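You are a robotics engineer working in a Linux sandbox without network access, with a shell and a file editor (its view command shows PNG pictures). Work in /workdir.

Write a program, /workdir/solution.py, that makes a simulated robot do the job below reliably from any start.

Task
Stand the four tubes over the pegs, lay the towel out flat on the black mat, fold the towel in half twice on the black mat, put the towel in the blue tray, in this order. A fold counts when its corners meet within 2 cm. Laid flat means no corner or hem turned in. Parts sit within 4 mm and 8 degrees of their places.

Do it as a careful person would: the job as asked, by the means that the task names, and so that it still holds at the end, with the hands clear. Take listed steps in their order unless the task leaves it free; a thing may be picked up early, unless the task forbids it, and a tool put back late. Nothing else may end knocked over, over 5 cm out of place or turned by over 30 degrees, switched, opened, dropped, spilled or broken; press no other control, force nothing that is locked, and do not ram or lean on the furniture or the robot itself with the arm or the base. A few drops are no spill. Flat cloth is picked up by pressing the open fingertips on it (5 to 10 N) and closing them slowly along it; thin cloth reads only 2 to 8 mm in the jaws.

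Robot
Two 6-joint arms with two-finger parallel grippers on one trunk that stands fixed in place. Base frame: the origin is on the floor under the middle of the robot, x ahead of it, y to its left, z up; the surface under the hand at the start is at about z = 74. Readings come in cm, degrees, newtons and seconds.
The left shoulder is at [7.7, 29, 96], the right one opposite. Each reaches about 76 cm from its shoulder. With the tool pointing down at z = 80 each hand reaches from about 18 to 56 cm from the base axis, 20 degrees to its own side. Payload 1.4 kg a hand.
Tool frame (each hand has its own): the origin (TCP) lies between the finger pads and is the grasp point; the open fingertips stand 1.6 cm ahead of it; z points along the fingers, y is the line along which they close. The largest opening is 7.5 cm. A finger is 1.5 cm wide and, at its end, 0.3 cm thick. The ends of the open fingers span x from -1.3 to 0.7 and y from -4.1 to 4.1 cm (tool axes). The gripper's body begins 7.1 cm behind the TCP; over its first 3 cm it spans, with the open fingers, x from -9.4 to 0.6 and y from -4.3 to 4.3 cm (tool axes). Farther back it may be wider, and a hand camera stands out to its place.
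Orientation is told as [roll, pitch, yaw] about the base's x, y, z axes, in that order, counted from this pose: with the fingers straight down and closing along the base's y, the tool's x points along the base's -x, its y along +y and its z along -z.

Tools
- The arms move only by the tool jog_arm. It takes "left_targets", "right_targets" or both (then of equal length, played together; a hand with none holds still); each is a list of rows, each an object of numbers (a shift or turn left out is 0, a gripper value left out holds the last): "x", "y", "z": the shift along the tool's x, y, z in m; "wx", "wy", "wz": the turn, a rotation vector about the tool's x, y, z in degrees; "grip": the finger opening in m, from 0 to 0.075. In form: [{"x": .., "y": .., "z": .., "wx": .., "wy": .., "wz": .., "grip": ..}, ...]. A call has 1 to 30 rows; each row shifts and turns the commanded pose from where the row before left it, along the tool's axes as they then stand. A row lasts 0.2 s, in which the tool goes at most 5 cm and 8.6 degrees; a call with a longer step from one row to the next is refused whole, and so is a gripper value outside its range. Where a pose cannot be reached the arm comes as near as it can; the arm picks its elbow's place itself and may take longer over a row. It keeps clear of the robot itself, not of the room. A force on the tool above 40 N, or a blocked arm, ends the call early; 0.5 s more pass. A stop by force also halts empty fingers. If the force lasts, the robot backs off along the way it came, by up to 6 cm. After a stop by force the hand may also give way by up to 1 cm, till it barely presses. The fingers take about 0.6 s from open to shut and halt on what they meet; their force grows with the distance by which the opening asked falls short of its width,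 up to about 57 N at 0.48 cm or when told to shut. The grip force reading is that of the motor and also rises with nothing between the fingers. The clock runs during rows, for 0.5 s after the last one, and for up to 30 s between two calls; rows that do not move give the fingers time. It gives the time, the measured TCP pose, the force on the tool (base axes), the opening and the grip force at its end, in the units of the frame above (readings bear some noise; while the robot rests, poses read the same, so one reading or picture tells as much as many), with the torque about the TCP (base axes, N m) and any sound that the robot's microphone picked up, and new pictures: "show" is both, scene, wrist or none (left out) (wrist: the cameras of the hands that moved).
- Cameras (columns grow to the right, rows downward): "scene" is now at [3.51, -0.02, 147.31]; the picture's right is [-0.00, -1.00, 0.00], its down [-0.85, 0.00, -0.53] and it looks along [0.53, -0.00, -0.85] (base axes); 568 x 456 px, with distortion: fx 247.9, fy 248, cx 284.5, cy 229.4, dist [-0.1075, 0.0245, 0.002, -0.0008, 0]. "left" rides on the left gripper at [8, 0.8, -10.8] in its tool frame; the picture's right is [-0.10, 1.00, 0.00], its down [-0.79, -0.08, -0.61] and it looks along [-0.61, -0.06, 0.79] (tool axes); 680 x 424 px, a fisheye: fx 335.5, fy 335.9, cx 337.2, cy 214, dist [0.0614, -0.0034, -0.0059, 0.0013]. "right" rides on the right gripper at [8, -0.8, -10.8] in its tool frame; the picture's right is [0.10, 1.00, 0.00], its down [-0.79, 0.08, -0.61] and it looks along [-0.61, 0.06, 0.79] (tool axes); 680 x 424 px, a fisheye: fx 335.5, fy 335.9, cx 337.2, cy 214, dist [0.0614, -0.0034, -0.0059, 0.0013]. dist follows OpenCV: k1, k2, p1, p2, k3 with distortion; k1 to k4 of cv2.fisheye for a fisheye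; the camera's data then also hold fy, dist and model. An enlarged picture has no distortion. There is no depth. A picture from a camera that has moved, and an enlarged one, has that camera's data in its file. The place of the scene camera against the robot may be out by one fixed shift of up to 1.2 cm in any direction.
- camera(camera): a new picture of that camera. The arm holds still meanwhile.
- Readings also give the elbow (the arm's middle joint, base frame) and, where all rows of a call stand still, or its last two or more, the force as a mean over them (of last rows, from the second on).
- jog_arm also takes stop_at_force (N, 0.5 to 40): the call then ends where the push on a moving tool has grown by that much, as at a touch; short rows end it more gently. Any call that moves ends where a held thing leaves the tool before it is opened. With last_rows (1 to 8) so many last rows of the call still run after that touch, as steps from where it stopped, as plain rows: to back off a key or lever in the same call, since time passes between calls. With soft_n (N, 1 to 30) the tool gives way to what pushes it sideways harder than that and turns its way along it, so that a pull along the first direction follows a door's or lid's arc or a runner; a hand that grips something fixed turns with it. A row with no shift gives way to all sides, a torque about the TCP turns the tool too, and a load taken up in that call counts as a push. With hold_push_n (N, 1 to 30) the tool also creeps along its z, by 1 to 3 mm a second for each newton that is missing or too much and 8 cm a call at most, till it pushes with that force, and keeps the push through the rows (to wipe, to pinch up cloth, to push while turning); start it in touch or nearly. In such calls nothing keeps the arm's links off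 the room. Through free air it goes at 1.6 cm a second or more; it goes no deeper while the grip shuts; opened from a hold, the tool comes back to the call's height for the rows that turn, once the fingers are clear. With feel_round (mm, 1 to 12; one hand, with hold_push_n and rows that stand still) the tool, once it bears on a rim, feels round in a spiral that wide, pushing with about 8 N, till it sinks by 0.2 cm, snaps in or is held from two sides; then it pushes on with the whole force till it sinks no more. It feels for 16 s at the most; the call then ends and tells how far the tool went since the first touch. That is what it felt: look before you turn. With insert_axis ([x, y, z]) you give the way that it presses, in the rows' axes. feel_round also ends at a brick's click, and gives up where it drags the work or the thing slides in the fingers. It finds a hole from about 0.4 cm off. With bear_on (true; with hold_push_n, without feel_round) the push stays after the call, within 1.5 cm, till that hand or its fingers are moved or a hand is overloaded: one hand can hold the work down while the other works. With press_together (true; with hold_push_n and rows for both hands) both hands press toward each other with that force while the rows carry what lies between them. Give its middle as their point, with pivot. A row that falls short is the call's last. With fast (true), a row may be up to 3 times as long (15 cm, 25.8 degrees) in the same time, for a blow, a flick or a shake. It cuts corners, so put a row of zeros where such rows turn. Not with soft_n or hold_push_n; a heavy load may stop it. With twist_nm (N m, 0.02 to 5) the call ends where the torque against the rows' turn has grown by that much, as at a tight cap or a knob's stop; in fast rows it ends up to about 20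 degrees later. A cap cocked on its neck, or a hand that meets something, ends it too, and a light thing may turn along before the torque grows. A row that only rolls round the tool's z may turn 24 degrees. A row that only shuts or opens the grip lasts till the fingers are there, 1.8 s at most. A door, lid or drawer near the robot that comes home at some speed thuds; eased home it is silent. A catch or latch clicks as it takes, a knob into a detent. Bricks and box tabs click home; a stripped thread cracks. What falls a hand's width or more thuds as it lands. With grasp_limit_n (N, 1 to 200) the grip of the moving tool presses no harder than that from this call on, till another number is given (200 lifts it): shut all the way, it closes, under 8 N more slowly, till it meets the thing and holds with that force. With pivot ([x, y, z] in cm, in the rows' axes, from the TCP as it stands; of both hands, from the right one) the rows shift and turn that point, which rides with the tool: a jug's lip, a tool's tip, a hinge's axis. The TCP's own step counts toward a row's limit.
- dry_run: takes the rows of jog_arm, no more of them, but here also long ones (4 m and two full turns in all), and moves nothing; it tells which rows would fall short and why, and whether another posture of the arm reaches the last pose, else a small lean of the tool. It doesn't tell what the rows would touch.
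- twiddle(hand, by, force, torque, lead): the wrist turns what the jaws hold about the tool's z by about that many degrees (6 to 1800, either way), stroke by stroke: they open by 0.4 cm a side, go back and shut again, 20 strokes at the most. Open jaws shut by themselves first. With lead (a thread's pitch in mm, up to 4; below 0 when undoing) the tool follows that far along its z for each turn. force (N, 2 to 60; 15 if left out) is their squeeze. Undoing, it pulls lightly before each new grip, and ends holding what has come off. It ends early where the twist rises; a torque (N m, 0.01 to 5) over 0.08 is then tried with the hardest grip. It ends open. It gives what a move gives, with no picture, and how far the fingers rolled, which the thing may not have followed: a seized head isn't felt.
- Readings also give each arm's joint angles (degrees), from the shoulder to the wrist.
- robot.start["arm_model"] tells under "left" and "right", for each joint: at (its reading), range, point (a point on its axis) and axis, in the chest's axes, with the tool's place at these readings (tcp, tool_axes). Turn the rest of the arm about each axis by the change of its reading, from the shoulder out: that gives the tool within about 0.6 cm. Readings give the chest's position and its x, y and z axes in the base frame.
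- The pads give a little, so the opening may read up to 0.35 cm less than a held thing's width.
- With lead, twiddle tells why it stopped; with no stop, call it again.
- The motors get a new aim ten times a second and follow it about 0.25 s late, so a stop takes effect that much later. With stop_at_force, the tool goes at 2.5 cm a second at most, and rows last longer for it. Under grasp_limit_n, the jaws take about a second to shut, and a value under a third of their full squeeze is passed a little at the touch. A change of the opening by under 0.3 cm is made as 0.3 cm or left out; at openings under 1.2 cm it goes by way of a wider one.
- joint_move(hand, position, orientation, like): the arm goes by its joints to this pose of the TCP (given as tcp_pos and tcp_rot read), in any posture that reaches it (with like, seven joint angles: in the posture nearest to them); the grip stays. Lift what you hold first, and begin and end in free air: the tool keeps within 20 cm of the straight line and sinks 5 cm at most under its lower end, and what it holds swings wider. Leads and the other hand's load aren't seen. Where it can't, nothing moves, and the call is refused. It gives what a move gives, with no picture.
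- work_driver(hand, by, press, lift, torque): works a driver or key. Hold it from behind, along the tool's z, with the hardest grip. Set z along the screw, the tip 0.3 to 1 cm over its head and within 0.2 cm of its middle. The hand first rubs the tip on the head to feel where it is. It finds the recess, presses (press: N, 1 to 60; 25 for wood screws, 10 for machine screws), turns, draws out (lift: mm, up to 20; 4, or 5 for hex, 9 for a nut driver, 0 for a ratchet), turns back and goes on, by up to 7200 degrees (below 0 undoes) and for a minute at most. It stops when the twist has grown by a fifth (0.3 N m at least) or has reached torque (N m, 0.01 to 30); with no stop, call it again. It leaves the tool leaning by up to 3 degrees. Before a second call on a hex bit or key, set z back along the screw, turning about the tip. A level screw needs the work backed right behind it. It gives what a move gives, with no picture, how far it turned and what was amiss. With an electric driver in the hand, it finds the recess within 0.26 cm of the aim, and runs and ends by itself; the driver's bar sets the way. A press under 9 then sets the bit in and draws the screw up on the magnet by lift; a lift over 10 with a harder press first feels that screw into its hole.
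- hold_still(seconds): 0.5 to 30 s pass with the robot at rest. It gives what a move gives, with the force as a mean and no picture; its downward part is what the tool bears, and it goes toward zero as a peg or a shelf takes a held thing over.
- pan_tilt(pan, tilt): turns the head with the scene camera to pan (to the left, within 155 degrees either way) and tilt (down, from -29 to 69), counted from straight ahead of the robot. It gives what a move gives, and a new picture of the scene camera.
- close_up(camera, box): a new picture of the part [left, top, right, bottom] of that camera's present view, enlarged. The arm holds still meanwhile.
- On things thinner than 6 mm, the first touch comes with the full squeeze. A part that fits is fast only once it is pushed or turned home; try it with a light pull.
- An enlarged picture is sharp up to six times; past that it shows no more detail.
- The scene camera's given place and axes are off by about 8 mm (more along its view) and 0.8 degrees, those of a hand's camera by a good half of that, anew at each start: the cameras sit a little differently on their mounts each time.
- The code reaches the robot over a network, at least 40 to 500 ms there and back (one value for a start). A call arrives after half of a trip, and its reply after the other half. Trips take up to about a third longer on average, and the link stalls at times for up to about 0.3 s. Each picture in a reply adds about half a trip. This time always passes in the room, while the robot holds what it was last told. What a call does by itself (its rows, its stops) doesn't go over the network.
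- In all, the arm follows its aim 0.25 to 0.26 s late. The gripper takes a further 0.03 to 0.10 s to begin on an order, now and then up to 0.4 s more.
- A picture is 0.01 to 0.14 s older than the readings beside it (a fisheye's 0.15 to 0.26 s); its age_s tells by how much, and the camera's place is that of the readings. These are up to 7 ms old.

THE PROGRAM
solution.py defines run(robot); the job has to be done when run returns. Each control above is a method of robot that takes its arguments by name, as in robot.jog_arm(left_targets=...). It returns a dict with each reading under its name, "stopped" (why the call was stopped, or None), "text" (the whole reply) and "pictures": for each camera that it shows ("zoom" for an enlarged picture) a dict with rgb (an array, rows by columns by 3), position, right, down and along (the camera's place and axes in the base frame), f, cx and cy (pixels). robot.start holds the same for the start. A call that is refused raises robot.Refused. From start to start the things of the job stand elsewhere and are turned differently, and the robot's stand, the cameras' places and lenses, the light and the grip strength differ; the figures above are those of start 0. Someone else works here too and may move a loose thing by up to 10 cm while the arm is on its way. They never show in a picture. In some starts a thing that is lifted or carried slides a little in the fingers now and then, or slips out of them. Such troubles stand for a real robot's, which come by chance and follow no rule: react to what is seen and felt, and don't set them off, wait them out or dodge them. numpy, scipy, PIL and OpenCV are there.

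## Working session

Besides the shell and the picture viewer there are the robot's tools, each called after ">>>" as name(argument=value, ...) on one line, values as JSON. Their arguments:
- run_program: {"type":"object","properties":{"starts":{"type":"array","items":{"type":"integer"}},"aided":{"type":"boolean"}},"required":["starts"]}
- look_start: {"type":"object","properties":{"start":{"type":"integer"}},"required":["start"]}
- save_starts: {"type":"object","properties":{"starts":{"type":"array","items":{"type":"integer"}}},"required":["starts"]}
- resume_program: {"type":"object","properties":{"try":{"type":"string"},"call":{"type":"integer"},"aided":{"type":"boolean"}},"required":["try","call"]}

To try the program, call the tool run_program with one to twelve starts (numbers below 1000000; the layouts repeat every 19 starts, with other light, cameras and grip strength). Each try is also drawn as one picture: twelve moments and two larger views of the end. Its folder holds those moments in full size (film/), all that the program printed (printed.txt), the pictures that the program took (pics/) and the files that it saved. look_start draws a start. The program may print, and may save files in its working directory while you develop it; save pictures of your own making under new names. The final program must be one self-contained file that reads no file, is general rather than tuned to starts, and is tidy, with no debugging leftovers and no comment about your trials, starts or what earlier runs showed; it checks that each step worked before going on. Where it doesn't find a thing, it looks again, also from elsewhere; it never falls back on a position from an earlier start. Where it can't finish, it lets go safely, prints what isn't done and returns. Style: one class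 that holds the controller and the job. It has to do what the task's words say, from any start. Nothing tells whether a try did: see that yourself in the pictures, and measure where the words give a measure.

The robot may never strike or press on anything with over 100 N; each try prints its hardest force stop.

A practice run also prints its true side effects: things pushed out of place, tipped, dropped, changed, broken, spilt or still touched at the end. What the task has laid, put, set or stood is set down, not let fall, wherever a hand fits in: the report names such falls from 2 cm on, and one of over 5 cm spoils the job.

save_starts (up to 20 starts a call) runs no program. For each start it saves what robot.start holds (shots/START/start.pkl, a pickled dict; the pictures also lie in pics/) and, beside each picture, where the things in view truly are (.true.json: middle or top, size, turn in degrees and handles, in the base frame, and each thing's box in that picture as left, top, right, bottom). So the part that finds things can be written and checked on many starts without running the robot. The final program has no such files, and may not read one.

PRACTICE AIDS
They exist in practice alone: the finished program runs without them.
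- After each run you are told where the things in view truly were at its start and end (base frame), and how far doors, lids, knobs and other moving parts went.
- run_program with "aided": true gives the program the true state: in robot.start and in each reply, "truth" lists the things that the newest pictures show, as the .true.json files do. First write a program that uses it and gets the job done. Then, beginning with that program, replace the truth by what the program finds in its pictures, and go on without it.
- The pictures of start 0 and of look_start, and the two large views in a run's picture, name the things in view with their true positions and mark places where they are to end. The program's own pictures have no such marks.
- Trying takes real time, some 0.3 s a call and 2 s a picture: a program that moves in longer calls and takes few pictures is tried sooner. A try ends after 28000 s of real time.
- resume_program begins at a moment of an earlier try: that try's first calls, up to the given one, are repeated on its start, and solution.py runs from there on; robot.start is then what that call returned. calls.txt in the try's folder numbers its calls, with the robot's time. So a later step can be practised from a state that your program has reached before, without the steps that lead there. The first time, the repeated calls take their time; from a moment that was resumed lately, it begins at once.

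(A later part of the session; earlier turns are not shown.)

```bash
cd /workdir; cat src/i_fold.py; cat dev/bench2.py dev/mixin.py dev/build.sh
```

```text
    # ----------------------------------------------------------- folding the towel

    def fold_over(self, holds, ways, arch, tilt):
        """Lead the held edges over their ways (hand: start and end), tilting the fingers back that far."""
        paths = {}
        for hand, (start, end) in ways.items():
            way = end - start
            paths[hand] = [(start + part * way + max(height * self.length(way), 1.4) * UP,
                            self.turn(tilted * tilt * np.cross(UP, self.unit(way))) @ holds[hand]["frame"])
                           for part, height, tilted in arch]
        self.lead_tips(paths, step=2)
        if not all(map(self.holding, holds)):
            raise Blocked("the towel slipped out of the fingers")

    def release(self, *hands):
        self.settle(*hands)
        self.grip(dict.fromkeys(hands, 3))
        self.rise(*hands)
        self.tabs.clear()

    def fold_first(self, towel):
        """Fold the far edge onto the near one, with a hand at each corner; gives where its corners belong."""
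        near, far, margins = towel["corners"][:2], towel["corners"][2:], towel["margins"]
        toward, along = self.unit((near - far).sum(0)), self.unit(far[1] - far[0])
        holds = {hand: self.hold(hand, corner + 1.5 * SIDE[hand] * along, toward, 2.7, 0.9, offs=[0]) for hand, corner in zip(HANDS, far)}
        self.gather(holds)
        starts = np.array([[*self.tip(hand)[:2], MAT_Z] for hand in HANDS])
        if not self.lift(holds, 1) or min(self.now[hand + "_width"] for hand in HANDS) < 0.11:
            self.let_go(dict.fromkeys(HANDS, -toward))
            return None
        aside = (starts - far).mean(0) @ along + self.P["bias"]
        for arch in (ARCH[:3], ARCH[3:]):
            plan = self.see_towel()
            for corner, sides in zip(near, CORNERS):
                tip, seen = self.top_corner(plan, SIDES[sides], margins[sides])
                if seen > 0.5 and self.length(tip - corner) < 3:
                    corner[:] = tip
            self.mark("base", near=near)
            along = self.unit(near[1] - near[0])
            away = np.cross(UP, along)
            ends = near.mean(0) + np.outer(aside + self.length(starts[0] - starts[1]) * np.array([-0.5, 0.5]), along)
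            ends += np.outer(np.add(self.P["targets"], self.P["short"]), away)
            self.fold_over(holds, dict(zip(HANDS, zip(starts, ends))), arch, 15)
        self.release(*HANDS)
        targets = near + np.outer(self.P["targets"], away) + self.P["bias"] * along
        self.smooth_corners(dict(zip(HANDS, targets)), 0.2)
        return targets

    def true_first(self, towel, targets):
        """Shift the corners of the upper layer till they are seen where they belong; False if that fails."""
        for tries in range(3):
            plan = self.see_towel()
            tips = np.array([self.top_corner(plan, SIDES[[0, side]], towel["margins"][[1, side]])[0] for side in (2, 3)])
            off = tips - targets
            self.mark(f"fold1{tries or ''}", TL=tips[0], TR=tips[1], off=off, area=plan["area"])
            if not (np.all(np.abs(off) < [4, 1.5, 1]) and abs(plan["area"] / AREA - 0.52) < 0.04):
                return False
            shifts = {hand: (tip + [3.5, -2.5 * SIDE[hand], 0.2], -far / 0.7 * AHEAD)
                      for hand, tip, far in zip(HANDS, tips, off[:, 0]) if abs(far) > 0.45}
            if not shifts or tries == 2:
                return np.abs(off[:, 0]).max() < 1.2
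            self.drag(shifts)

    def fold_second(self, left, right):
        """Fold the left end onto the right one, given the near corners of both, and stroke it flat."""
        along = self.unit(right - left)
        away = np.cross(UP, along)
        holds = {"left": self.hold("left", left + 6.4 * away, along, 3.5, 0.8, 3, offs=[0])}
        self.gather(holds)
        start = np.r_[self.tip("left")[:2], MAT_Z]
        if not self.lift(holds, 0.8):
            self.let_go({"left": -along}, low=0.8)
            return False
        end = right + (start - left) @ away * away - self.P["extra"] * along - 0.15 * AHEAD
        self.fold_over(holds, {"left": (start, end)}, PEEL, 0)
        self.release("left")
        self.stage("release")
        self.smooth({"left": (right + 6.4 * away - 5.5 * along + 0.4 * UP, along)}, 7.4, 4, 7)
        self.stage("mid")
        out = self.unit(2 * along - away)
        self.smooth({"left": (right - 4.8 * out + 0.5 * UP, out)}, 6.0, 3.5, 5)
        self.park("left")
        return True

    # ------------------------------------------------------ the towel into the tray

    def draw_into_tray(self, plan):
        """Pinch the folded towel in the middle of its last fold, and draw it over the rim into the tray."""
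        def over(way):
            return [middle + far * along + height * UP for far, height in way]

        middle, along = self.find_tray()
        points = plan["grid"][plan["cloth"]]
        points = points[np.abs(points[:, 0] - np.percentile(points[:, 0], (2, 98)).mean()) < 1]
        hold = self.hold("left", points[points[:, 1].argmax()], -LEFT, 1.6, 0.6, 5, offs=[0], via=over(RIM_WAY))
        self.gather({"left": hold}, 4)
        if not self.lift({"left": hold}):
            self.let_go({"left": LEFT}, low=1.2)
            return None
        frame = self.about(2, self.heading(along) - 90) @ hold["frame"]
        self.lead_tips({"left": [(self.tip("left") + [0, 3, 2], hold["frame"]), (over(RIM_WAY)[0], frame)]}, step=2)
        self.call("hold_still", seconds=0.5)
        middle, along = self.fit_tray(self.look("left")) or (middle, along)
        frame = self.about(2, self.heading(along) - 90) @ hold["frame"]
        self.lead_tips({"left": [(tip, frame) for tip in over(RIM_WAY)]}, step=2)
        self.release("left")
        return middle, along

import json
def layers(j):
    C=j.corners_true()[0]
    return None if C is None or not hasattr(j,'order') else C[j.order][[1,3,2,0]]
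def R(x): return None if x is None else np.round(np.nan_to_num(x,nan=99),2).tolist()
def rec(j,tag,**kw):
    L=layers(j); j.log('REC',json.dumps(dict(tag=tag,round=j.round,P=j.P,pic=j.last,L=R(L),**{k:R(v) for k,v in kw.items()})))
Dev.mark=rec
def stage(j,tag):
    j.park('left'); c=j.towel['corners'][1]+[6,8,0]; j.close_look(j.overview,c+np.array([[10,12,0],[-10,-12,0],[10,-12,0],[-10,12,0]])); rec(j,tag)
Dev.stage=stage
class TimeUp(Exception): pass
_la=Dev.lay_anew
def lay_anew(j,*a):
    if j.now['t']>ABORT: raise TimeUp()
    j.log('DRIFT',round(float(j.drift),2)); return _la(j,*a)
Dev.lay_anew=lay_anew
def folds(j,t):
    F,m=t['corners'],t['margins']; T=j.corners_true()[0]; j.order=np.linalg.norm(F[:,None]-T,axis=2).argmin(1)
    rec(j,'flat',F=F,m=m,missing=t['missing']); j.towel=t; j.save(f'flat{j.round}')
    j.tag='fold1'; targets=j.fold_first(t)
    if targets is None: return j.log('MISS fold1')
    if not j.true_first(t,targets): return j.log('BAD fold1')
    j.save(f'fold1{j.round}'); j.tag='fold2'
    if not j.fold_second(F[0],F[1]): return j.log('MISS fold2')
    stage(j,'corner')
    plan=j.see_towel(MAT_Z+0.7); tip,seen=j.top_corner(plan,SIDES[[0,3]],m[[0,2]]); rec(j,'fold2',T=tip,seen=seen,off=tip-F[1],area=plan['area'])
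    if not 180<plan['area']<270: return j.log('BAD fold2')
    j.plan=plan; j.save(f'fold2{j.round}'); del j.plan
    j.tag='tray'; tray=j.draw_into_tray(plan)
    if tray is None: return j.log('MISS tray')
    plan=j.see_from_hand('left',tray[0],(13,15),TRAY_FLOOR+0.7); tt=j.truth('tray')
    rec(j,'tray',p=tray[0],yaw=j.heading(tray[1]),area=plan['area'],true=np.r_[j.cal(tt[0]['top']),0] if tt else None)
    j.sweep({'left':(j.parked('left')[0]+[0,4,10],j.parked('left')[1])}); j.shot(tray[0]+np.array([[13,15,0],[-13,-15,0],[13,-15,0],[-13,15,0]]),'tray'); rec(j,'tray2'); j.park('left'); j.save(f'tray{j.round}')
def bench(j):
    j.P=params(j.no); j.round=0; j.calibrate(); j.look('scene'); j.corners_true(); j.save('cal')
    j.stand_tubes(); j.save('tubes')
    while j.now['t']<UNTIL:
        j.P=params(j.no+j.round)
        try: j.tag='see'; folds(j,j.spread_towel(j.round>0))
        except Blocked: j.put_down()
        except TimeUp: break
        j.round+=1
UNTIL=1080; ABORT=1380
def params(n): return dict(bias=(-0.3,0.1)[n%2],short=(2.1,2.9),targets=(-0.7,0.4),extra=3.4)
main=bench

import pickle, time, sys, os
np.set_printoptions(precision=2, suppress=True, linewidth=200)
class Dev(Job):
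    def __init__(self, robot):
        super().__init__(robot); self.calls = 0; self.t0 = time.time(); self.logf = open('log.txt', 'w'); self.tag = ''
        os.makedirs('v', exist_ok=True)
    def log(self, *a):
        print(f"[{self.calls} t={self.now.get('t')} rt={time.time()-self.t0:.0f}]", *a, file=self.logf, flush=True)
    def call(self, tool, **kw):
        r = super().call(tool, **kw); self.calls += 1
        known = ('left_', 'right_', 'chest', 'head pan', 'left joints', 'right joints')
        odd = {k: v for k, v in r.items() if not k.startswith(known) and k not in ('t', 'text', 'pictures', 'truth', 'taken', 'stops so far') and v}
        if odd: self.log('ODD', tool, odd)
        return r
    def look(self, camera, box=None):
        v = super().look(camera, box)
        d = {k: x for k, x in v.items() if k != 'rgb'}; d['truth'] = self.now.get('truth'); d['mat'] = self.mat; d['gain'] = self.gains[camera]
        d['hands'] = {h: self.pose(h) for h in HANDS}; d['widths'] = {h: self.now.get(h + '_width') for h in HANDS}
        name = f'v/{self.calls:04d}_{camera}' + ('' if box is None else '_z')
        pickle.dump(d, open(name + '.pkl', 'wb')); cv2.imwrite(name + '.png', np.round(v['rgb'] / d['gain'])[:, :, ::-1].astype(np.uint8)); self.last = v['name'] = name
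        return v
    def say(self, h, tag=''):
        p, R = self.pose(h); g, G = self.aim(h)
        self.log(tag, h, 'tip', self.tip(h), 'err', p - g, 'z', R[:, 2], 'x', R[:, 0], 'F', np.array(self.now[h + '_contact_force']), 'w', self.now[h + '_width'], 'g', self.now[h + '_gripper_force'])
    def save(self, name):
        d = {k: v for k, v in self.__dict__.items() if k not in ('robot', 'logf', 't0', 'nudges')}
        pickle.dump(d, open(f'state_{name}.pkl', 'wb')); self.log('SAVED', name)
    def restore(self, run, name):
        self.__dict__.update(pickle.load(open(f'/workdir/runs/{run}/state_{name}.pkl', 'rb')))
        self.now.update(self.robot.start)
        if isinstance(self.obstacles, dict): self.obstacles = list(self.obstacles.values())
    def truth(self, name):
        return [t for t in (self.now.get('truth') or []) if t['name'] == name]
    def cal(self, p):
        T = np.array(self.mat_true)
        return (np.asarray(p, float) - T) @ self.turn([0, 0, self.mat[2]]).T + [self.mat[0], self.mat[1], MAT_Z]
    def corners_true(self):
        t = self.truth('towel')
        if self.truth('black mat'): self.mat_true = self.truth('black mat')[0]['top']
        return (self.cal(t[0]['own_corners']), t[0]['lies_open']) if t else (None, None)
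    def note(self, tag):
        c, o = self.corners_true()
        self.log('shot', self.last, tag, '[[]]' if c is None else c.round(1).tolist(), o or 0, None if c is None else np.linalg.norm(c - np.roll(c, -1, 0), axis=1))
    def shot(self, pts, tag):
        v = self.close_look(self.overview, pts); self.note(tag); return v
    def hang(self):
        w = super().hang(); self.log('MARK hung', w); return w
    def trail(self, hand):
        self.log('TRAIL', hand, self.now[hand + '_width']); super().trail(hand)
    def put_down(self):
        self.log('BLOCKED', sys.exc_info()[1]); super().put_down()
    def see_towel(self, z=MAT_Z + 0.3, tag=None):
        plan = super().see_towel(z); self.note(tag or self.tag or 'see')
        self.log('corners', round(plan['area']), [(c['tip'][:2].round(1).tolist(), round(c['doubt'], 1), round(c['missing'], 1)) for c in plan['corners']])
        return plan
    def lift(self, holds, *a):
        ok = super().lift(holds, *a)
        for h in holds: self.say(h, f'PINCH {ok} room {holds[h]["room"]:.1f} at {holds[h]["tip"]}')
        return ok
    @property
    def no(self): return int(os.getcwd().split('start')[-1])
    @property
    def run_no(self): return int(os.getcwd().split('/')[-1][:3])
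    def true_scene(self):
        self.look('scene'); self.corners_true(); self.see_tubes()
    def see_tubes(self):
        b = super().see_tubes(); self.log('BENCH', b['covered'], len(b['pegs']), [t[:2].round(1).tolist() for t in b['tubes']]); return b
    def move_tube(self, hand, tube, peg, height, A, B):
        self.log('PLAN', tube, peg, height, 'lean', round(np.degrees(np.arcsin(-A[2, 0]))), 'heads', [round(float(self.heading(F[:, 1]) - 90)) for F in (A, B)], 'rooms', self.room(hand, (tube + height * UP, A)).round(1), self.room(hand, (peg + height * UP, B)).round(1))
        super().move_tube(hand, tube, peg, height, A, B)
    def review_tube(self, hand, view):
        a = self.tube; super().review_tube(hand, view); self.log('REVIEW', a[0], self.tube[0] - a[0], self.tube[1] - a[1], 'foot', self.held_tube(hand)[0], 'err', self.pose(hand)[0] - self.aim(hand)[0])
    def fit_peg(self, view, foot, *a):
        g = super().fit_peg(view, foot, *a)
        if a: self.log('PEG', g if g is None else g - foot)
        return g
    def fit_tube(self, view, foot, axis=UP, doubt=(1, 1, .01, .01, .01)):
        g = super().fit_tube(view, foot, axis, doubt)
        if doubt[2] == 0.5: self.log('TUBE', g and (g[0] - foot, g[2]))
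        return g
def run(robot):
    j = Dev(robot)
    try: main(j)
    except Exception as e:
        import traceback; j.log('CRASH', traceback.format_exc()); print('CRASH', repr(e)[:80])
#!/bin/bash
# usage: build.sh experiment.py ...
cd /workdir; cat src/*.py dev/mixin.py "$@" > solution.py; python3 -m py_compile solution.py; rm -rf __pycache__; python3 -m pyflakes solution.py 2>/dev/null | grep -i undefined
```

```bash
cd /workdir; cat src/g_cloth_see.py src/d_cam.py
```

```text
    # ------------------------------------------------------------ seeing the towel

    def plan_view(self, view, middle, half, z=MAT_Z):
        """A picture laid onto the level z as seen from above: rows along x, columns along y."""
        x, y = (middle[i] + np.arange(-half[i], half[i], CELL) for i in (0, 1))
        grid = np.stack([*np.meshgrid(x, y, indexing="ij"), np.full((len(x), len(y)), z)], -1)
        rgb = cv2.remap(view["rgb"], self.project(view, grid).astype(np.float32), None, cv2.INTER_CUBIC)
        return rgb, grid

    def cloth(self, rgb, dark):
        """Where a picture in which the mat is that dark shows the towel's white or red, and how red it is."""
        light, over_red, over_blue = self.tints(rgb, 0.8)
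        pale = (light > 1.8 * dark) & (over_red + over_blue < 0.22) & (over_blue > -0.2) & (over_red < 0.12)
        red = (over_red < -0.15) & (over_blue < 0.25) & (light * np.exp(-over_red) > 1.4 * dark)
        cloth = ndimage.binary_fill_holes(ndimage.binary_closing(ndimage.binary_opening(pale | red), iterations=2))
        white = np.percentile(-over_red[cloth], 30) if cloth.any() else 0
        return cloth, np.where(cloth, -over_red - white, 0)

    @staticmethod
    def sample(plan, image, points):
        """The values that an image of a plan view has at points."""
        cells = (np.asarray(points)[..., :2] - plan["grid"][0, 0, :2]) / CELL
        return ndimage.map_coordinates(image, np.moveaxis(cells, -1, 0), order=1, output=float, cval=-9)

    def towel_plan(self, view, middle, half, z, dark=None):
        """The towel, lying at about the height z, as seen from above; dark is the mat's brightness, if it is not in view."""
        rgb, grid = self.plan_view(view, middle, half, z)
        cloth, red = self.cloth(rgb, dark or np.percentile(rgb[50:-50, 50:-50, 1], 20) + 4)
        for x, y, *_ in self.obstacles:
            cloth &= self.length(grid[..., :2] - [x, y]) > 5.5
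        cloth = self.largest(cloth)
        inside = CELL * (ndimage.distance_transform_edt(cloth) - ndimage.distance_transform_edt(~cloth))
        plan = dict(rgb=rgb, grid=grid, cloth=cloth, red=red * cloth, inside=inside, area=cloth.sum() * CELL ** 2)
        return dict(plan, crossings=self.crossings(plan))

    def crossings(self, plan):
        """The crossings of the red stripes: each one's point and the directions of its two stripes."""
        red = ndimage.gaussian_filter(plan["red"], 0.15 / CELL)
        peaks = (red == ndimage.maximum_filter(red, round(1.5 / CELL))) & (red > 0.45)
        headings = np.arange(0, 180, 3)
        arms = np.r_[-1.5:-0.6:0.2, 0.7:1.6:0.2][:, None, None] * self.level(headings)
        square = np.abs(np.abs(headings[:, None] - headings) - 90)
        found = []
        for point in plan["grid"][peaks]:
            stripe = np.minimum(self.sample(plan, plan["red"], point + arms), 0.3).mean(0)
            pair = np.argmax(np.where(square < 35, stripe[:, None] + stripe - 2e-5 * square ** 2, -1))
            found.append((point, self.level(headings[list(divmod(pair, len(headings)))])))
        return found

    def hems(self, plan, point, directions):
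        """How far the cloth goes on from a point in some directions; 9 where that is more than a check."""
        steps = np.arange(0, CHECK, 0.05)
        outside = self.sample(plan, plan["inside"], point + steps[:, None, None] * directions) < 0
        return np.where(outside.any(0), steps[outside.argmax(0)], 9)

    def corners(self, plan):
        """The towel's corners that lie open on the mat, told from the ends of folds by their stripes.

        Each has its tip, the directions of its two edges, a doubt, and how much of the tip is missing.
        """
        found = []
        for (point, stripes), signs in itertools.product(plan["crossings"], itertools.product((1, -1), repeat=2)):
            edges = stripes * np.array(signs)[:, None]
            hems = self.hems(plan, point, -edges)
            tip = point - hems @ edges
            rim = self.sample(plan, plan["inside"], tip + np.arange(1, 6)[:, None, None] * edges)
            missing = -self.sample(plan, plan["inside"], [tip])[0]
            doubt = (3 * np.abs(hems - np.clip(hems, *HEM)).sum() + 2 * max(3.6 - hems.sum(), 0)
                     + 2 * abs(edges[0] @ edges[1]) + 3 * np.minimum(np.abs(rim), 1).mean() + max(missing, 0))
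            if doubt < 3:
                found.append(dict(tip=tip, edges=edges, doubt=doubt, missing=missing))
        found.sort(key=lambda corner: corner["doubt"])
        return [corner for i, corner in enumerate(found)
                if all(self.length(corner["tip"] - better["tip"]) > 2 for better in found[:i])]

    def margins(self, plan):
        """How far the outermost stripes of the spread towel are from its SIDES."""
        hems = np.array([self.hems(plan, point, SIDES) for point, _ in plan["crossings"]]).reshape(-1, 4)
        return np.array([np.median(side[side < HEM[1] + 0.6]) if (side < HEM[1] + 0.6).any() else 0 for side in hems.T])

    def top_corner(self, plan, outward, margins):
        """Where a corner of the uppermost layer would lie if it were pressed flat, and how much of that was seen.

        outward are the directions out over its two edges, and margins those of these edges.  Each of the
        four crossings that are nearest to the corner tells where it is.
        """
        checks, weights = np.array([[0, 0], [1, 0], [0, 1], [1, 1]]), np.array([0.55, 0.18, 0.18, 0.09])
        tips = []
        for point, stripes in plan["crossings"]:
            along = outward @ stripes.T
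            ways = self.unit((stripes * np.sign(along)[..., None])[[0, 1], np.abs(along).argmax(1)] + outward)
            tips.append(point * [1, 1, 0] + MAT_Z * UP + (margins + CHECK * checks - 0.1) @ ways)
        tips, weights = np.reshape(tips, (-1, 3)), np.tile(weights, len(tips))
        votes = weights * (self.length(tips[:, None] - tips) < 1.6)
        seen = votes.sum(1)
        tips = votes @ tips / seen[:, None]
        likely = ((votes > 0).sum(1) > 1) & (self.sample(plan, plan["inside"], tips) > np.where(seen > 0.5, -2.3, -1.8))
        if not likely.any():
            return np.full(3, np.nan), 0
        best = np.argmax(np.where(likely, tips @ outward.sum(0) + 2.5 * seen, -np.inf))
        return tips[best], seen[best]

    def farthest(self, plan, direction):
        """The towel's farthest point in a direction, told like a corner."""
        points = plan["grid"][plan["cloth"]]
        tip = points[np.argmax(points @ direction)]
        inward = self.heading(points[self.length(points - tip) < 3.5].mean(0) - tip)
        return dict(tip=tip, edges=self.level(inward + np.array([45, -45])), doubt=4, missing=0)

    def tips(self, plan):
        """The open corners, and the other points that stick out."""
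        found = list(plan["corners"])
        for direction in self.level(np.arange(0, 360, 45)):
            tip = self.farthest(plan, direction)
            if all(self.length(tip["tip"] - known["tip"]) > 4 for known in found):
                found.append(tip)
        return found

    def see_towel(self, z=MAT_Z + 0.3):
        """A new look at the mat and the table beyond it: their plan view, with the towel's open corners."""
        middle, half = self.mat[:2] + [3, 0], self.mat[3:] + [6, 2.5]
        view = self.close_look(self.overview, [*middle, z] + np.stack(self.every((-1, 1), (-1, 1), [0]), -1) * [*half, 0])
        plan = self.towel_plan(view, middle, half, z)
        return dict(plan, corners=self.corners(plan))

    def spread(self, plan):
        """If the towel lies open and square to the mat: its CORNERS, how much of each tip is missing, and its margins."""
        if plan["area"] < 0.95 * AREA:
            return None
        margins = self.margins(plan)
        corners = np.array([self.top_corner(plan, SIDES[sides], margins[sides])[0] for sides in CORNERS])
        sides = np.r_[corners[::2, 1] - corners[1::2, 1] - TOWEL[0], corners[2:, 0] - corners[:2, 0] - TOWEL[1]]
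        if not np.all(np.abs(sides) < 1.5):
            return None
        return dict(corners=corners, missing=-self.sample(plan, plan["inside"], corners), margins=margins, area=plan["area"])

    def well_placed(self, towel, leeway):
        """Whether the open towel lies on the mat and in reach.

        It is a little out of square, and should lean to the right: the second fold takes that back.
        """
        corners = towel["corners"]
        off_mat = np.abs((corners[:, :2] - self.mat[:2]) @ self.about(2, self.mat[2])[:2, :2]) - self.mat[3:]
        lean = (corners[2:] - corners[:2]).mean(0) @ self.unit((corners[::2] - corners[1::2]).sum(0))
        in_reach = 27 - leeway < corners[:, 0].min() and corners[:, 0].max() < 58.3 + leeway / 2
        return off_mat.max() < -0.3 and in_reach and lean < 0.2 + leeway ** 2

    def lies_flat(self, towel, leeway):
        """Whether no corner or hem of the open towel is turned in."""
        return (towel["missing"] - [0.8, 0.8, 0.6, 0.6]).max() < 0.3 * leeway and towel["area"] > (0.98 - 0.01 * leeway) * AREA

    def heap_in(self, view):
        """The middle of the heaped towel, known by its red stripes; None if a picture does not show it."""
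        rgb, grid = self.plan_view(view, self.mat[:2] + [5, 13], (24, 37), TABLE_Z + 2.5)
        stripes = ndimage.binary_opening(self.cloth(rgb, GREY)[1] > 0.1) & (grid[..., 1] < self.wall)
        patch = self.largest(ndimage.distance_transform_edt(~stripes) < 2.5 / CELL) & stripes
        return np.percentile(grid[patch], (2, 98), axis=0).mean(0) if patch.sum() * CELL ** 2 > 12 else None

    def find_heap(self):
        """Look for the towel all over the table, with the left arm out of the way in one way after another."""
        table = np.stack(self.every(self.mat[0] + np.array([-20, 30]), self.mat[1] + np.array([-25, 50]), [TABLE_Z]), -1)
        for shift in ([0, 4, 10], [8, -30, 6], [0, 0, 0]):
            heap = self.heap_in(self.close_look(self.overview, table))
            if heap is not None:
                return heap
            self.sweep({"left": (self.parked("left")[0] + shift, self.parked("left")[1])})
        raise Unfinished("the towel was not found")

    def fit_tray(self, view):
        """The middle of the tray's floor and the direction of its length; None if too little of its blue is seen."""
        rgb, grid = (image[::3, ::3] for image in self.plan_view(view, (45, self.mat[1] + 5), (35, 55), TRAY_RIM))
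        signs = (self.tints(rgb)[2] < -0.25).astype(np.float32) - self.table_and_grey(rgb)[0]
        patch, fits = np.stack(np.meshgrid(*[np.arange(-18, 18.1, 3 * CELL)] * 2, indexing="ij"), -1), []
        for heading in range(0, 180, 2):
            out = (np.abs(patch @ self.about(2, heading)[:2, :2]) - TRAY - 0.3).max(-1)
            score = cv2.filter2D(signs, -1, np.where(out < 0, 1.0, -1.0 * (out < 1.5)), borderType=cv2.BORDER_CONSTANT)
            fits.append((score.max() * (3 * CELL) ** 2, heading, grid.reshape(-1, 3)[score.argmax()]))
        score, heading, middle = max(fits, key=lambda fit: fit[0])
        return (np.r_[middle[:2], TRAY_FLOOR], self.level(heading)) if score > 150 else None

    def find_tray(self):
        """Look for the tray from the head, then from the left hand, till it is seen."""
        tray = self.fit_tray(self.look("scene"))
        for x in (30, 42):
            if tray is None:
                self.sweep({"left": (np.array([x, self.mat[1] + 25, TABLE_Z + 24]), self.axes())}, grip=7.5)
                self.call("hold_still", seconds=0.5)
                tray = self.fit_tray(self.look("left")) or self.fit_tray(self.look("scene"))
        if tray is None:
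            raise Unfinished("the tray was not found")
        return tray

    def see_from_hand(self, hand, middle, half, z):
        """The plan view of the towel about a point, as a hand's camera sees it from above."""
        spot = np.r_[middle[:2], TABLE_Z + 17]
        self.sweep({hand: self.easy(hand, spot, self.axes(), self.axes())}, grip=7.5)
        self.call("hold_still", seconds=0.5)
        return self.towel_plan(self.look(hand), middle, half, z, GREY)

    # ------------------------------------------------------------------- cameras

    def look(self, camera, box=None):
        """A new picture, whole or of a box, with the camera's calibrated place."""
        if box is None:
            picture = self.call("camera", camera=camera)["pictures"][camera]
        else:
            picture = self.call("close_up", camera=camera, box=[int(v) for v in box])["pictures"]["zoom"]
        told = (np.array(picture["position"]), np.column_stack([picture[k] for k in ("right", "down", "along")]))
        view = dict(picture, camera=camera, told=told, joints=None if camera == "scene" else self.joints(camera))
        view["place"] = self.camera_place(view, self.scene_error if camera == "scene" else self.arm_error[camera])
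        if camera not in self.gains:
            self.gains[camera] = GREY / self.own_grey(view)
        gains = self.gains[camera]
        view["rgb"] = np.minimum(picture["rgb"] * gains, 255 * gains.min()).astype(np.float32)  # glare stays white
        return view

    def own_grey(self, view):
        """The colour that dark grey has in a whole picture: the robot's plate, or for a hand's camera the mat."""
        a, b, _, d = PLATE_TOP if view["camera"] == "scene" else self.mat_corners()
        u, v = self.every(*[np.linspace(0.15, 0.85, 30)] * 2)
        pixels = self.project(view, a + np.outer(u, b - a) + np.outer(v, d - a)).astype(int)
        columns, rows = pixels[((pixels >= 0) & (pixels < view["rgb"].shape[1::-1])).all(1)].T
        colours = cv2.blur(view["rgb"].astype(np.float32), (5, 5))[rows, columns] + 1
        return np.median(colours / colours[:, 1:2], axis=0) * np.median(colours[:, 1])

    def camera_place(self, view, error):
        p, frame = view["told"]
        if view["camera"] != "scene":
            read, read_frame = self.chain(view["camera"], view["joints"])[0]
            true, true_frame = self.true_pose(view["camera"], view["joints"], error)
            shift = true_frame @ read_frame.T
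            p, frame = true + shift @ (p - read), shift @ frame
        return p + frame @ error[-6:-3], frame @ self.turn(error[-3:])

    @staticmethod
    def project(view, points):
        """Pixels of points."""
        local = (np.asarray(points, float) - view["place"][0]) @ view["place"][1]
        x, y, z = np.moveaxis(local, -1, 0)
        k, model = view.get("dist"), view.get("model")
        if model == "fisheye":
            r = np.hypot(x, y) + 1e-9
            angle = np.arctan2(r, z)
            scale = angle * np.polyval([*k[::-1], 1], angle ** 2) / r
            x, y = x * scale, y * scale
        else:
            x, y = x / np.maximum(z, 1e-3), y / np.maximum(z, 1e-3)
        if model == "radial":
            r2 = x * x + y * y
            scale = np.polyval([k[4], k[1], k[0], 1], r2)
            x, y = (x * scale + 2 * k[2] * x * y + k[3] * (r2 + 2 * x * x),
                    y * scale + k[2] * (r2 + 2 * y * y) + 2 * k[3] * x * y)
        return np.stack([view["cx"] + view["f"] * x, view["cy"] + view.get("fy", view["f"]) * y], -1)

    def rays(self, view, pixels):
        """Directions of pixels, in the camera's own axes."""
        flat = np.asarray(pixels, float).reshape(-1, 1, 2)
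        matrix = np.array([[view["f"], 0, view["cx"]], [0, view.get("fy", view["f"]), view["cy"]], [0, 0, 1.0]])
        undo = cv2.fisheye.undistortPoints if view.get("model") == "fisheye" else cv2.undistortPoints
        xy = undo(flat, matrix, np.array(view.get("dist", np.zeros(5)), float)).reshape(np.shape(pixels))
        return self.unit(np.concatenate([xy, np.ones_like(xy[..., :1])], -1))

    def at_height(self, view, pixels, z):
        """The points at the height z that pixels show."""
        p, frame = view["place"]
        d = self.rays(view, pixels) @ frame.T
        return p + d * ((z - p[2]) / np.minimum(d[..., 2], -1e-3))[..., None]

    def close_look(self, view, points):
        """An enlarged picture, from the camera of a whole view, that takes in the points."""
        height, width = view["rgb"].shape[:2]
        pixels = self.project(view, points)
        middle = (pixels.min(0) + pixels.max(0)) / 2
        half = np.maximum(np.ptp(pixels, axis=0) / 2, 30)
        low, high = np.maximum(middle - half, 0), np.minimum(middle + half, [width, height])
        return self.look(view["camera"], [*low, *high])

    @staticmethod
    def tints(rgb, blur=1.0):
        """Brightness, and the log ratios of green to red and of green to blue."""
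        r, g, b = np.moveaxis(cv2.GaussianBlur(np.maximum(rgb, 0), (0, 0), blur) + 4, -1, 0)
        return g, np.log(g / r), np.log(g / b)

    def table_and_grey(self, rgb):
        light, over_red, over_blue = self.tints(rgb)
        green = over_red + over_blue
        table = (green > 0.24) & (over_red > 0.1) & (over_blue > 0.02)
        grey = (np.abs(green) < 0.16) & (np.abs(over_red - over_blue) < 0.3) & (light < 2.1 * GREY)
        return ndimage.binary_opening(table), ndimage.binary_opening(grey)

    def table_top(self, view):
        """Where a picture shows the table's green, and all that lies within its outline."""
        table = self.largest(self.table_and_grey(view["rgb"])[0])
        within = np.zeros(table.shape, np.uint8)
        if table.any():
            cv2.fillConvexPoly(within, cv2.convexHull(np.argwhere(table)[:, ::-1].copy()), 1)
        return table, within > 0

    # --------------------------------------------------------------- calibration

    def mat_corners(self, mat=None, grow=0.0):
        x, y, yaw, depth, width = self.mat if mat is None else mat
        signs = np.array([[1, -1, 0], [1, 1, 0], [-1, 1, 0], [-1, -1, 0]])
        return [x, y, MAT_Z] + (signs * [depth + grow, width + grow, 0]) @ self.turn([0, 0, yaw]).T

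    def find_mat(self, view):
        """The mat is the largest dark patch that the table's green surrounds."""
        dark = self.table_and_grey(view["rgb"])[1] & self.table_top(view)[1]
        patch = self.largest(ndimage.binary_opening(dark, iterations=4))
        if patch.sum() < 2000:
            return None
        points = self.at_height(view, np.argwhere(patch)[:, ::-1], MAT_Z)[:, :2].astype(np.float32)
        (x, y), size, yaw = cv2.minAreaRect(points)
        quarters = int(round(yaw / 90))
        return np.array([x, y, yaw - 90 * quarters, *np.roll(size, quarters) / 2])

    @staticmethod
    def largest(mask):
        labels, count = ndimage.label(mask)
        return labels == 1 + np.argmax(np.bincount(labels.ravel())[1:]) if count else mask

    def mat_edges(self, view):
        """Rays to the mat's edges in a picture, as a list of (edge's number, rays)."""
        table, grey = self.table_and_grey(view["rgb"])
        green = self.tints(view["rgb"])[0]
        slope = np.stack([cv2.Sobel(green, cv2.CV_32F, 1, 0), cv2.Sobel(green, cv2.CV_32F, 0, 1)], -1) / 8
        steep = np.linalg.norm(slope, axis=-1)
        usable = np.pad(np.ones(np.subtract(steep.shape, 14), np.uint8), 7)
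        if view.get("model") == "fisheye":
            cv2.fillPoly(usable, [OWN_HAND], 0)
        rows, columns = np.nonzero(usable & (steep > 2))
        across = np.round(5 * self.unit(slope[rows, columns])).astype(int)
        between = table[rows + across[:, 1], columns + across[:, 0]] & grey[rows - across[:, 1], columns - across[:, 0]]
        rows, columns = rows[between], columns[between]
        if len(rows) < 50:
            return []
        pixels, out, here = np.c_[columns, rows], self.unit(slope[rows, columns]), steep[rows, columns]
        before, after = (ndimage.map_coordinates(steep, (pixels + s * out).T[::-1], order=1) for s in (-1, 1))
        crest = (here > before) & (here >= after)
        pixels = (pixels + out * (0.5 * (before - after) / (before - 2 * here + after - 1e-6))[:, None])[crest]
        rays, outer = self.rays(view, pixels), self.rays(view, pixels + out[crest])
        corners = (self.mat_corners() - view["place"][0]) @ view["place"][1]
        inward = self.unit(np.cross(np.roll(corners, -1, 0), corners))
        within = (rays @ inward.T > -0.17).all(1)
        found, dice = [], np.random.default_rng(0)
        for edge, normal in enumerate(inward):
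            mine = rays[within & (np.abs(rays @ normal) < 0.17) & (self.unit(outer - rays) @ normal < -0.85)]
            if len(mine) < 40:
                continue
            planes = self.unit(np.cross(*mine[dice.integers(len(mine), size=(2, 150))]))
            hits = (np.abs(planes @ mine.T) * view["f"] < 0.7) & (np.abs(planes @ normal) > 0.98)[:, None]
            mine = mine[hits[hits.sum(1).argmax()]]
            if len(mine) >= 40:
                _, along, plane = np.linalg.svd(mine, full_matrices=False)[2]
                ends = mine[np.argsort(mine @ along)[[len(mine) // 8, -len(mine) // 8]]]
                found.append((edge, ends - np.outer(ends @ plane, plane)))
        return found

    def sight_mat(self, view):
        edges = self.mat_edges(view)
        self.sightings.append(({k: view[k] for k in ("camera", "told", "joints")}, edges))
        return len(edges)

    def adjust(self):
        """Fit the mat and the errors of arms and cameras to all sightings of the mat's edges."""
        size = len(ARM_DOUBT)
        doubt = np.r_[ARM_DOUBT, ARM_DOUBT, SCENE_DOUBT]

        def split(x):
            return {"left": x[:size], "right": x[size:2 * size], "scene": x[2 * size:-5]}, x[-5:]

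        def misses(x):
            errors, mat = split(x)
            corners, out = self.mat_corners(mat), []
            for view, edges in self.sightings:
                p, frame = self.camera_place(view, errors[view["camera"]])
                sides = np.roll(corners, -1, 0) - corners
                facing = np.cross(sides, p - corners)[:, 2:] < 0  # there the mat's foot is seen
                normals = self.unit(np.cross(corners - facing * UP * (MAT_Z - TABLE_Z) - p, sides)) @ frame
                noise = 0.0005 if view["camera"] == "scene" else 0.004
                out += [rays @ normals[edge] / noise for edge, rays in edges]
            out = np.concatenate(out)
            return np.r_[out / (1 + (out / 3) ** 2) ** 0.25, x[:-5] / doubt, (mat - self.mat) / 5]

        start = np.r_[self.arm_error["left"], self.arm_error["right"], self.scene_error, self.mat]
        errors, self.mat = split(least_squares(misses, start, method="lm", ftol=1e-4).x)
        self.scene_error = errors.pop("scene")
        self.arm_error = errors

    def calibrate(self):
        """Show the mat to every camera from several postures and fit the robot's errors to it."""
        for hand in HANDS:
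            self.take_over(hand, self.joints_for(hand, self.parked(hand)))
        for pan in (0, 10, -10):
            self.call("pan_tilt", pan=pan, tilt=58)
            self.call("hold_still", seconds=0.5)
            self.overview = self.look("scene")
            self.mat = self.find_mat(self.overview)
            if self.mat is not None:
                break
        else:
            raise Unfinished("the mat was not found")
        self.sight_mat(self.close_look(self.overview, self.mat_corners(grow=3)))
        for hand, side in zip(HANDS, (1, -1)):
            for dx, dy, z, heading, lean, tip in CALIBRATION:
                p = np.array([max(self.mat[0] + dx, 24), self.mat[1] + side * dy, TABLE_Z + z])
                pose = p, self.axes(-side * heading, lean, -side * tip)
                if self.room(hand, pose) > 0.7:
                    with contextlib.suppress(Blocked):
                        self.sweep({hand: pose}, grip=7.5)
                        self.call("hold_still", seconds=0.5)
                        self.sight_mat(self.look(hand))
            self.park(hand)
        self.adjust()
        self.overview["place"] = self.camera_place(self.overview, self.scene_error)
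        green = np.argwhere(self.table_top(self.overview)[0])[:, ::-1]
        self.wall = np.percentile(self.at_height(self.overview, green, TABLE_Z)[:, 1], 99.8)
```

```bash
cd /workdir; cat src/e_tubes_see.py src/f_tubes.py; ls runs | tail -15; ls dev | tr '\n' ' '
```

```text
    # ------------------------------------------------------------ seeing the tubes

    def hull(self, view, profile, foot, axis=UP):
        """Pixels on the rings (height, radius) of a round thing."""
        ring = self.level(np.arange(0, 360, 10)) @ Rotation.align_vectors([axis], [UP])[0].as_matrix().T
        return self.project(view, (foot + profile[:, :1, None] * axis + profile[:, 1:, None] * ring).reshape(-1, 3))

    def amber(self, view):
        """How much more amber than blue each pixel is."""
        _, over_red, over_blue = self.tints(view["rgb"])
        return over_blue - over_red

    def fit_round(self, view, shade, profile, foot, axis, doubt):
        """Fit a round thing to the edges at which a shade falls off: its foot, its axis and how much of it was seen.

        doubt tells how far off its position and its two tilts may be.
        """
        square = Rotation.align_vectors([axis], [UP])[0].as_matrix()

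        def placed(x):
            return foot + x[:3], square @ self.turn([*x[3:], 0]) @ UP

        per_cm, x = view["f"] / self.length(foot - view["place"][0]), np.zeros(5)
        colours = np.sqrt(np.moveaxis(cv2.GaussianBlur(view["rgb"], (0, 0), 1), -1, 0) / GREY)
        for reach in (1.2, 0.6, 0.3, 0.15, 0.1):
            pixels = self.hull(view, profile, *placed(x))
            order = cv2.convexHull(pixels.astype(np.float32), returnPoints=False).ravel()
            sides = np.diff(pixels[np.r_[order, order[0]]], axis=0)
            way = np.r_[0, np.cumsum(self.length(sides))]
            side, part = np.divmod(np.interp(np.arange(100) / 100 * way[-1], way, np.arange(len(way))), 1)
            side = side.astype(int)
            out = self.unit(sides[side]) @ [[0, -1], [1, 0]]

            def rim(x):
                corners = self.hull(view, profile, *placed(x))[order]
                return corners[side] + part[:, None] * (np.roll(corners, -1, 0) - corners)[side]

            steps = np.arange(-reach, reach, 0.02) * per_cm
            lines = rim(x)[:, None] + steps[:, None] * out[:, None]
            values = [ndimage.map_coordinates(image, lines.T[::-1], order=1, cval=np.nan).T for image in (shade, *colours)]
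            fall, *changes = np.nan_to_num(-ndimage.gaussian_filter1d(values, 1.5, order=1, mode="nearest"))
            if reach < 0.5:
                fall = np.linalg.norm(changes, axis=0) * np.linspace(0.7, 1.3, len(steps))
            edges, seen = lines[np.arange(100), fall.argmax(1)], fall.max(1) > min(0.025, 0.6 * np.median(fall.max(1)))

            def misses(x):
                miss = ((rim(x) - edges) * out).sum(1)[seen] / per_cm / (reach / 4)
                return np.r_[0.25 * miss / (1 + miss ** 2) ** 0.35, x / doubt]

            x = least_squares(misses, x, method="lm", ftol=1e-4).x
        return *placed(x), np.mean(seen & (np.abs(((rim(x) - edges) * out).sum(1)) < 0.04 * per_cm))

    def fit_tube(self, view, foot, axis=UP, doubt=(1, 1, 0.01, 0.01, 0.01)):
        """Foot, axis and share seen of a tube that is near the given place, or None if there is none."""
        amber = self.amber(view)
        foot, axis, seen = self.fit_round(view, np.clip(amber, 0, 1.3), TUBE, foot, axis, doubt)
        return (foot, axis, seen) if self.share(view, amber > 0.6, foot + np.outer(range(1, 7), axis)) > 0.3 else None

    def fit_peg(self, view, foot, doubt=(1, 1, 0.01, 0.01, 0.01), reach=0.0):
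        """The foot of a free peg that is near the given place, sought that far around; None if there is none."""
        blue = -self.amber(view)
        shifts = np.stack(self.every(*[np.arange(-reach, reach + 0.1, 0.2)] * 2, [0]), -1)
        body = (np.linspace(0.2, 3.3, 6)[:, None, None] * UP + 0.6 * self.level(np.arange(0, 360, 60))).reshape(-1, 3)
        foot = foot + shifts[np.argmax(self.share(view, blue > 0.5, foot + shifts[:, None] + body) - 0.03 * self.length(shifts))]
        foot = self.fit_round(view, np.clip(blue, -0.2, 1), PEG, foot, UP, doubt)[0]
        return foot if self.share(view, blue > 0.5, foot + np.outer([1.3, 2, 2.6, 3.2], UP)) > 0.45 else None

    def find_pegs(self, view):
        """The feet of the four pegs, told from the drainer's white base; none if that is not seen."""
        light, over_red, over_blue = self.tints(view["rgb"])
        table, around = self.table_top(view)
        white = (light > 1.3 * np.median(light[table])) & (np.abs(over_red) < 0.1) & (np.abs(over_blue) < 0.17)
        base = self.largest(ndimage.binary_opening(white & around, iterations=2))
        if not base.any():
            return []
        points = self.at_height(view, np.argwhere(base)[:, ::-1], BASE_Z - 0.4)[:, :2].astype(np.float32)
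        middle, size, yaw = cv2.minAreaRect(points)
        if not 10 < min(size) <= max(size) < 14.5:
            return []
        return list([*middle, BASE_Z] + PEG_SPACING / np.sqrt(2) * self.level(yaw + np.arange(45, 360, 90)))

    def share(self, view, mask, points):
        """Which share of sets of points a mask covers."""
        pixels = np.moveaxis(self.project(view, points), -1, 0)[::-1]
        return ndimage.map_coordinates(mask.astype(np.float32), pixels, order=1).mean(-1)

    def see_tubes(self):
        """A new look at the bench: the free pegs, and the feet of the tubes that stand on the table."""
        x, y = self.every(np.arange(17, 82, 0.3), self.mat[1] - np.arange(8, 47, 0.3))
        grid = np.c_[x, y, np.full(len(x), TABLE_Z)]
        view = self.close_look(self.overview, np.r_[grid, grid + 8 * UP])
        amber, (_, over_red, over_blue) = self.amber(view), self.tints(view["rgb"])
        brown = ndimage.binary_closing((over_red < -0.22) & (amber > 0.7), iterations=2)
        glass = np.where(brown, 1, np.where(amber > 0.12, 0.45, -1))
        inner = (np.arange(0.8, 6, 1)[:, None, None] * UP + 0.7 * self.level(np.arange(0, 360, 60))).reshape(-1, 3)
        spots, free, tubes, self.obstacles = self.find_pegs(view), [], [], []

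        def explain(foot):
            foot = (self.fit_tube(view, foot) or [foot])[0]
            hull = cv2.convexHull(self.hull(view, TUBE + [0, 0.15], foot).astype(np.int32))
            cv2.fillConvexPoly(glass, hull, 0.4)
            self.obstacles.append((*foot[:2], TUBE[0, 1], foot[2] + TUBE[-1, 0]))
            return foot

        for spot in spots:
            foot = self.fit_peg(view, spot)
            if foot is not None:
                free.append(foot)
                self.obstacles.append((*foot[:2], PEG[0, 1], BASE_Z + PEG[-1, 0]))
            elif self.share(view, brown, spot + inner[6:]) > 0.5:
                explain(spot)
        covered = len(self.obstacles) - len(free)
        grid = grid[self.share(view, brown, grid[:, None] + 2 * UP) * self.share(view, self.table_top(view)[1], grid[:, None]) > 0]
        for _ in range(4 if len(grid) else 0):
            beyond = self.share(view, glass, grid[:, None] + np.outer([-2.8, 9.3], UP))
            score = self.share(view, glass, grid[:, None] + inner) - 0.05 * beyond
            if score.max() > 0.56:
                tubes.append(explain(grid[score.argmax()]))
        return dict(covered=covered, pegs=free, tubes=tubes, view=view, glass=glass)

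    # ---------------------------------------------------------- handling the tubes

    def tube_grip(self, hand, tube, peg):
        """How to hold a tube so that there is room both where it stands and at its peg.

        Gives a cost, how high the tube is gripped, and the tool's axes at both places.
        """
        height, lean, heading = np.meshgrid((3.8, 4.5, 5.2), range(-30, 61, 5), range(-120, 121, 10), indexing="ij")
        frames, costs = self.axes(heading, lean), []
        for foot in (tube, peg):
            bearing, low = self.bearing(hand, foot), foot + height[..., None] * UP
            room = np.minimum(self.room(hand, (low, frames)), self.room(hand, (low + 6 * UP + 0.5 * self.level(bearing), frames)))
            costs.append(0.1 * np.abs(heading - bearing) + 0.15 * np.abs(lean - 25) + 3 * height + 20 * np.maximum(ROOM - room, 0))
        total = costs[0].min(-1) + costs[1].min(-1)
        best = np.unravel_index(total.argmin(), total.shape)
        return total[best], height[best][0], *(frames[best][cost[best].argmin()] for cost in costs)

    def wrist_look(self, hand, foot, height):
        """An enlarged picture, from the hand, of what stands that high on a point."""
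        return self.close_look(self.look(hand), foot + np.stack(self.every((-2.5, 2.5), (-2.5, 2.5), (-0.5, height)), -1))

    def holds_tube(self, hand):
        return abs(self.now[hand + "_width"] - 2 * TUBE[0, 1]) < 0.5

    def held_tube(self, hand):
        """Foot and axis of the tube in the hand."""
        p, frame = self.pose(hand)
        return p + frame @ self.tube[0], frame @ self.tube[1]

    def note_tube(self, hand, foot, axis):
        p, frame = self.pose(hand)
        self.tube = (foot - p) @ frame, axis @ frame

    def review_tube(self, hand, view):
        """See how the tube sits in the fingers now: it may have slid or swung."""
        (p, frame), (foot, axis), fits = self.pose(hand), self.tube, []
        for slid, swung in ((0, 0), (1.2, 0), (2.4, 0), (-1.2, 0), (0, 13), (0, 26), (0, -13), (0, -26)):
            axes = frame @ self.about(1, swung)
            fit = self.fit_tube(view, p + axes @ (foot - slid * axis), axes @ axis, (0.3, 0.3, 1, 2, 2))
            if fit is not None:
                fits.append((fit[2] - 0.04 * bool(slid) - 0.08 * bool(swung), *fit[:2]))
        if fits:
            self.note_tube(hand, *max(fits, key=lambda fit: fit[0])[1:])

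    def upright(self, foot, frame):
        """The pose, near the given axes, that stands the held tube on a point."""
        frame = Rotation.align_vectors([UP], [frame @ self.tube[1]])[0].as_matrix() @ frame
        return foot - frame @ self.tube[0], frame

    def take_tube(self, hand, foot, height, frame):
        """Look at a tube from the hand and grip it; True if it is then held."""
        self.sweep({hand: (foot + 15 * UP, frame)}, grip=5)
        self.move(hand, (foot + 11 * UP, frame))
        fit = self.fit_tube(self.wrist_look(hand, foot, 7), foot, doubt=(0.5, 0.5, 0.5, 0.01, 0.01))
        if fit is None or fit[2] < 0.2:
            return False
        for above, step in ((9, 2), (height, 1.2)):
            self.move(hand, (fit[0] + above * UP, frame), step=step)
            self.settle(hand)
        self.grip({hand: 0})
        self.note_tube(hand, fit[0], UP)
        self.tube[0][1] = 0
        return self.holds_tube(hand)

    def carry_tube(self, hand, foot, frame):
        """Lift the held tube over all that stands on the table and bring it above a point."""
        top = max(obstacle[3] for obstacle in self.obstacles) + 3.5
        self.move(hand, self.upright(np.r_[self.held_tube(hand)[0][:2], top], self.aim(hand)[1]), step=2)
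        self.sweep({hand: self.upright(np.r_[foot[:2], top], frame)})
        self.call("hold_still", seconds=0.5)
        if not self.holds_tube(hand):
            raise Blocked("the tube slipped out of the fingers")
        self.review_tube(hand, self.wrist_look(hand, self.held_tube(hand)[0] - 2 * UP, 9))

    def seat_tube(self, hand, peg, frame):
        """Line the held tube up with a peg and lower it; True if the peg is then well inside it."""
        lean = np.degrees(np.arcsin(-frame[2, 0]))
        in_sight = np.interp(lean, (40, 58), (6, 4.8)) * UP + np.interp(lean, (-25, 20), (4, 0)) * np.cross(frame[:, 1], UP)
        circling = 0.4 * self.level(np.arange(16) * 45) + np.linspace(2.8, 1.3, 16)[:, None] * UP
        for _ in range(3):
            self.move(hand, self.upright(peg + in_sight, frame), step=1.2)
            self.settle(hand, within=0.3)
            view = self.wrist_look(hand, peg, 14)
            peg = self.fit_peg(view, peg, (1, 1, 0.4, 0.01, 0.01), 2)
            if peg is None:
                return False
            self.review_tube(hand, view)
            aim = peg - PEG_BIAS * self.unit(peg - view["place"][0])
            self.move(hand, self.upright(aim + 4.5 * UP, frame), step=0.6)
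            self.settle(hand, within=0.15)
            self.move(hand, *(self.upright(aim + shift, frame) for shift in (2.8 * UP, *circling, UP, -0.5 * UP)), step=0.6)
            self.review_tube(hand, self.wrist_look(hand, peg, 9))
            off = self.held_tube(hand)[0] - peg
            if off[2] < 2.2 and self.length(off[:2]) < 1.2:
                return True
            self.move(hand, self.upright(peg + 5 * UP, frame), step=1.2)
        return False

    def leave_tube(self, hand):
        """Open the fingers and take them up off the tube."""
        p, frame = self.aim(hand)
        self.grip({hand: 4.2})
        self.move(hand, (p + 7 * UP, frame), step=1.5)
        self.tube = None

    def move_tube(self, hand, tube, peg, height, taking, setting):
        """Stand a tube over a peg, or, failing that, back where it was."""
        try:
            if self.take_tube(hand, tube, height, taking):
                self.carry_tube(hand, peg, setting)
                if self.seat_tube(hand, peg, setting):
                    self.leave_tube(hand)
        except Blocked as trouble:
            print("with a tube:", trouble)
        if self.holds_tube(hand):
            self.carry_tube(hand, tube, taking)
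            self.move(hand, self.upright(tube + 2 * UP, taking), step=2)
            self.move(hand, self.upright(tube - 0.5 * UP, taking), step=0.7)
        if self.tube is not None:
            self.leave_tube(hand)

    def draw_drainer(self, hand, peg, tubes):
        """Draw the drainer a little toward the arm by its nearest peg, but not into a tube."""
        _, height, frame, _ = self.tube_grip(hand, peg - 2 * UP, peg - 2 * UP)
        p = peg + (height - 2) * UP
        way = np.clip(self.length(peg - tubes).min() - 6.5, 0, 3.5) * self.level(self.bearing(hand, peg))
        self.sweep({hand: (p + 9 * UP, frame)}, grip=4.2)
        self.move(hand, (p + 4 * UP, frame), (p, frame), step=1.2)
        self.grip({hand: 0})
        self.move(hand, (p - way, frame), step=0.5)
        self.leave_tube(hand)

    def stand_tubes(self, hand="right"):
        """Put tubes on the pegs, the farthest peg first, till all four are seen to be covered."""
        self.squeeze([hand], 40)
        drawn = False
        for _ in range(12):
            self.park(hand)
            bench = self.see_tubes()
            if bench["covered"] < 4 and not (bench["pegs"] and bench["tubes"]):
                p, frame = self.parked(hand)
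                self.sweep({hand: (p - 12 * LEFT, frame)})
                self.call("hold_still", seconds=0.5)
                bench = self.see_tubes()
            if bench["covered"] == 4:
                self.squeeze([hand], 200)
                return
            if not (bench["pegs"] and bench["tubes"]):
                continue
            pegs = sorted(bench["pegs"], key=lambda peg: self.length(peg - ARM_BASE[hand]))
            elbow = self.joints_for(hand, (pegs[-1] + 9 * UP, self.axes(self.bearing(hand, pegs[-1]), 55)))[2]
            if elbow < JOINT_LOW[2] + 6 and not drawn:
                self.draw_drainer(hand, pegs[0], bench["tubes"])
                drawn = True
                continue
            grips = [(*self.tube_grip(hand, tube, pegs[-1]), tube) for tube in bench["tubes"]]
            _, *grip, tube = min(grips, key=lambda grip: grip[0] - 0.05 * grip[-1][0])
            self.move_tube(hand, tube, pegs[-1], *grip)
        raise Unfinished("not all of the tubes stand over pegs")

138_start141
139_start141
140_start141
141_start144
141_start145
141_start146
141_start147
141_start148
141_start149
141_start150
141_start151
141_start152
141_start153
141_start154
141_start155
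base.py bench.py bench2.py build.sh corn.py e1.py e10.py e11.py e12.py e13.py e14.py e15.py e16.py e17.py e18.py e19.py e2.py e20.py e21.py e22.py e23.py e24.py e25.py e26.py e27.py e28.py e29.py e3.py e30.py e31.py e32.py e33.py e34.py e35.py e36.py e37.py e38.py e39.py e4.py e40.py e41.py e42.py e43.py e44.py e45.py e46.py e47.py e48.py e49.py e5.py e6.py e7.py e8.py e9.py f2.py fold_lib.py foldlib.py fshow.sh kin0.py lib2.py lib3.py lib4.py loc.pkl mixin.py mont.py off.py p1.py p2.py packs.py picks.py plans.py r2.py r3.py recs.py seq.py show.sh src_132 st.py story.py sub.py t1.py t10.py t11.py t12.py t13.py t14.py t15.py t2.py t20.py t21.py t22.py t23.py t24.py t25.py t26.py t27.py t28.py t29.py t3.py t30.py t31.py t32.py t4.py t40.py t41.py t42.py t43.py t44.py t45.py t46.py t47.py t5.py t50.py t51.py t52.py t53.py t54.py t55.py t6.py t60.py t61.py t62.py t63.py t7.py t8.py t9.py t_cal.py t_ik.py t_k.py t_loc.py t_ov.py t_pick_cal.py util.py 
```

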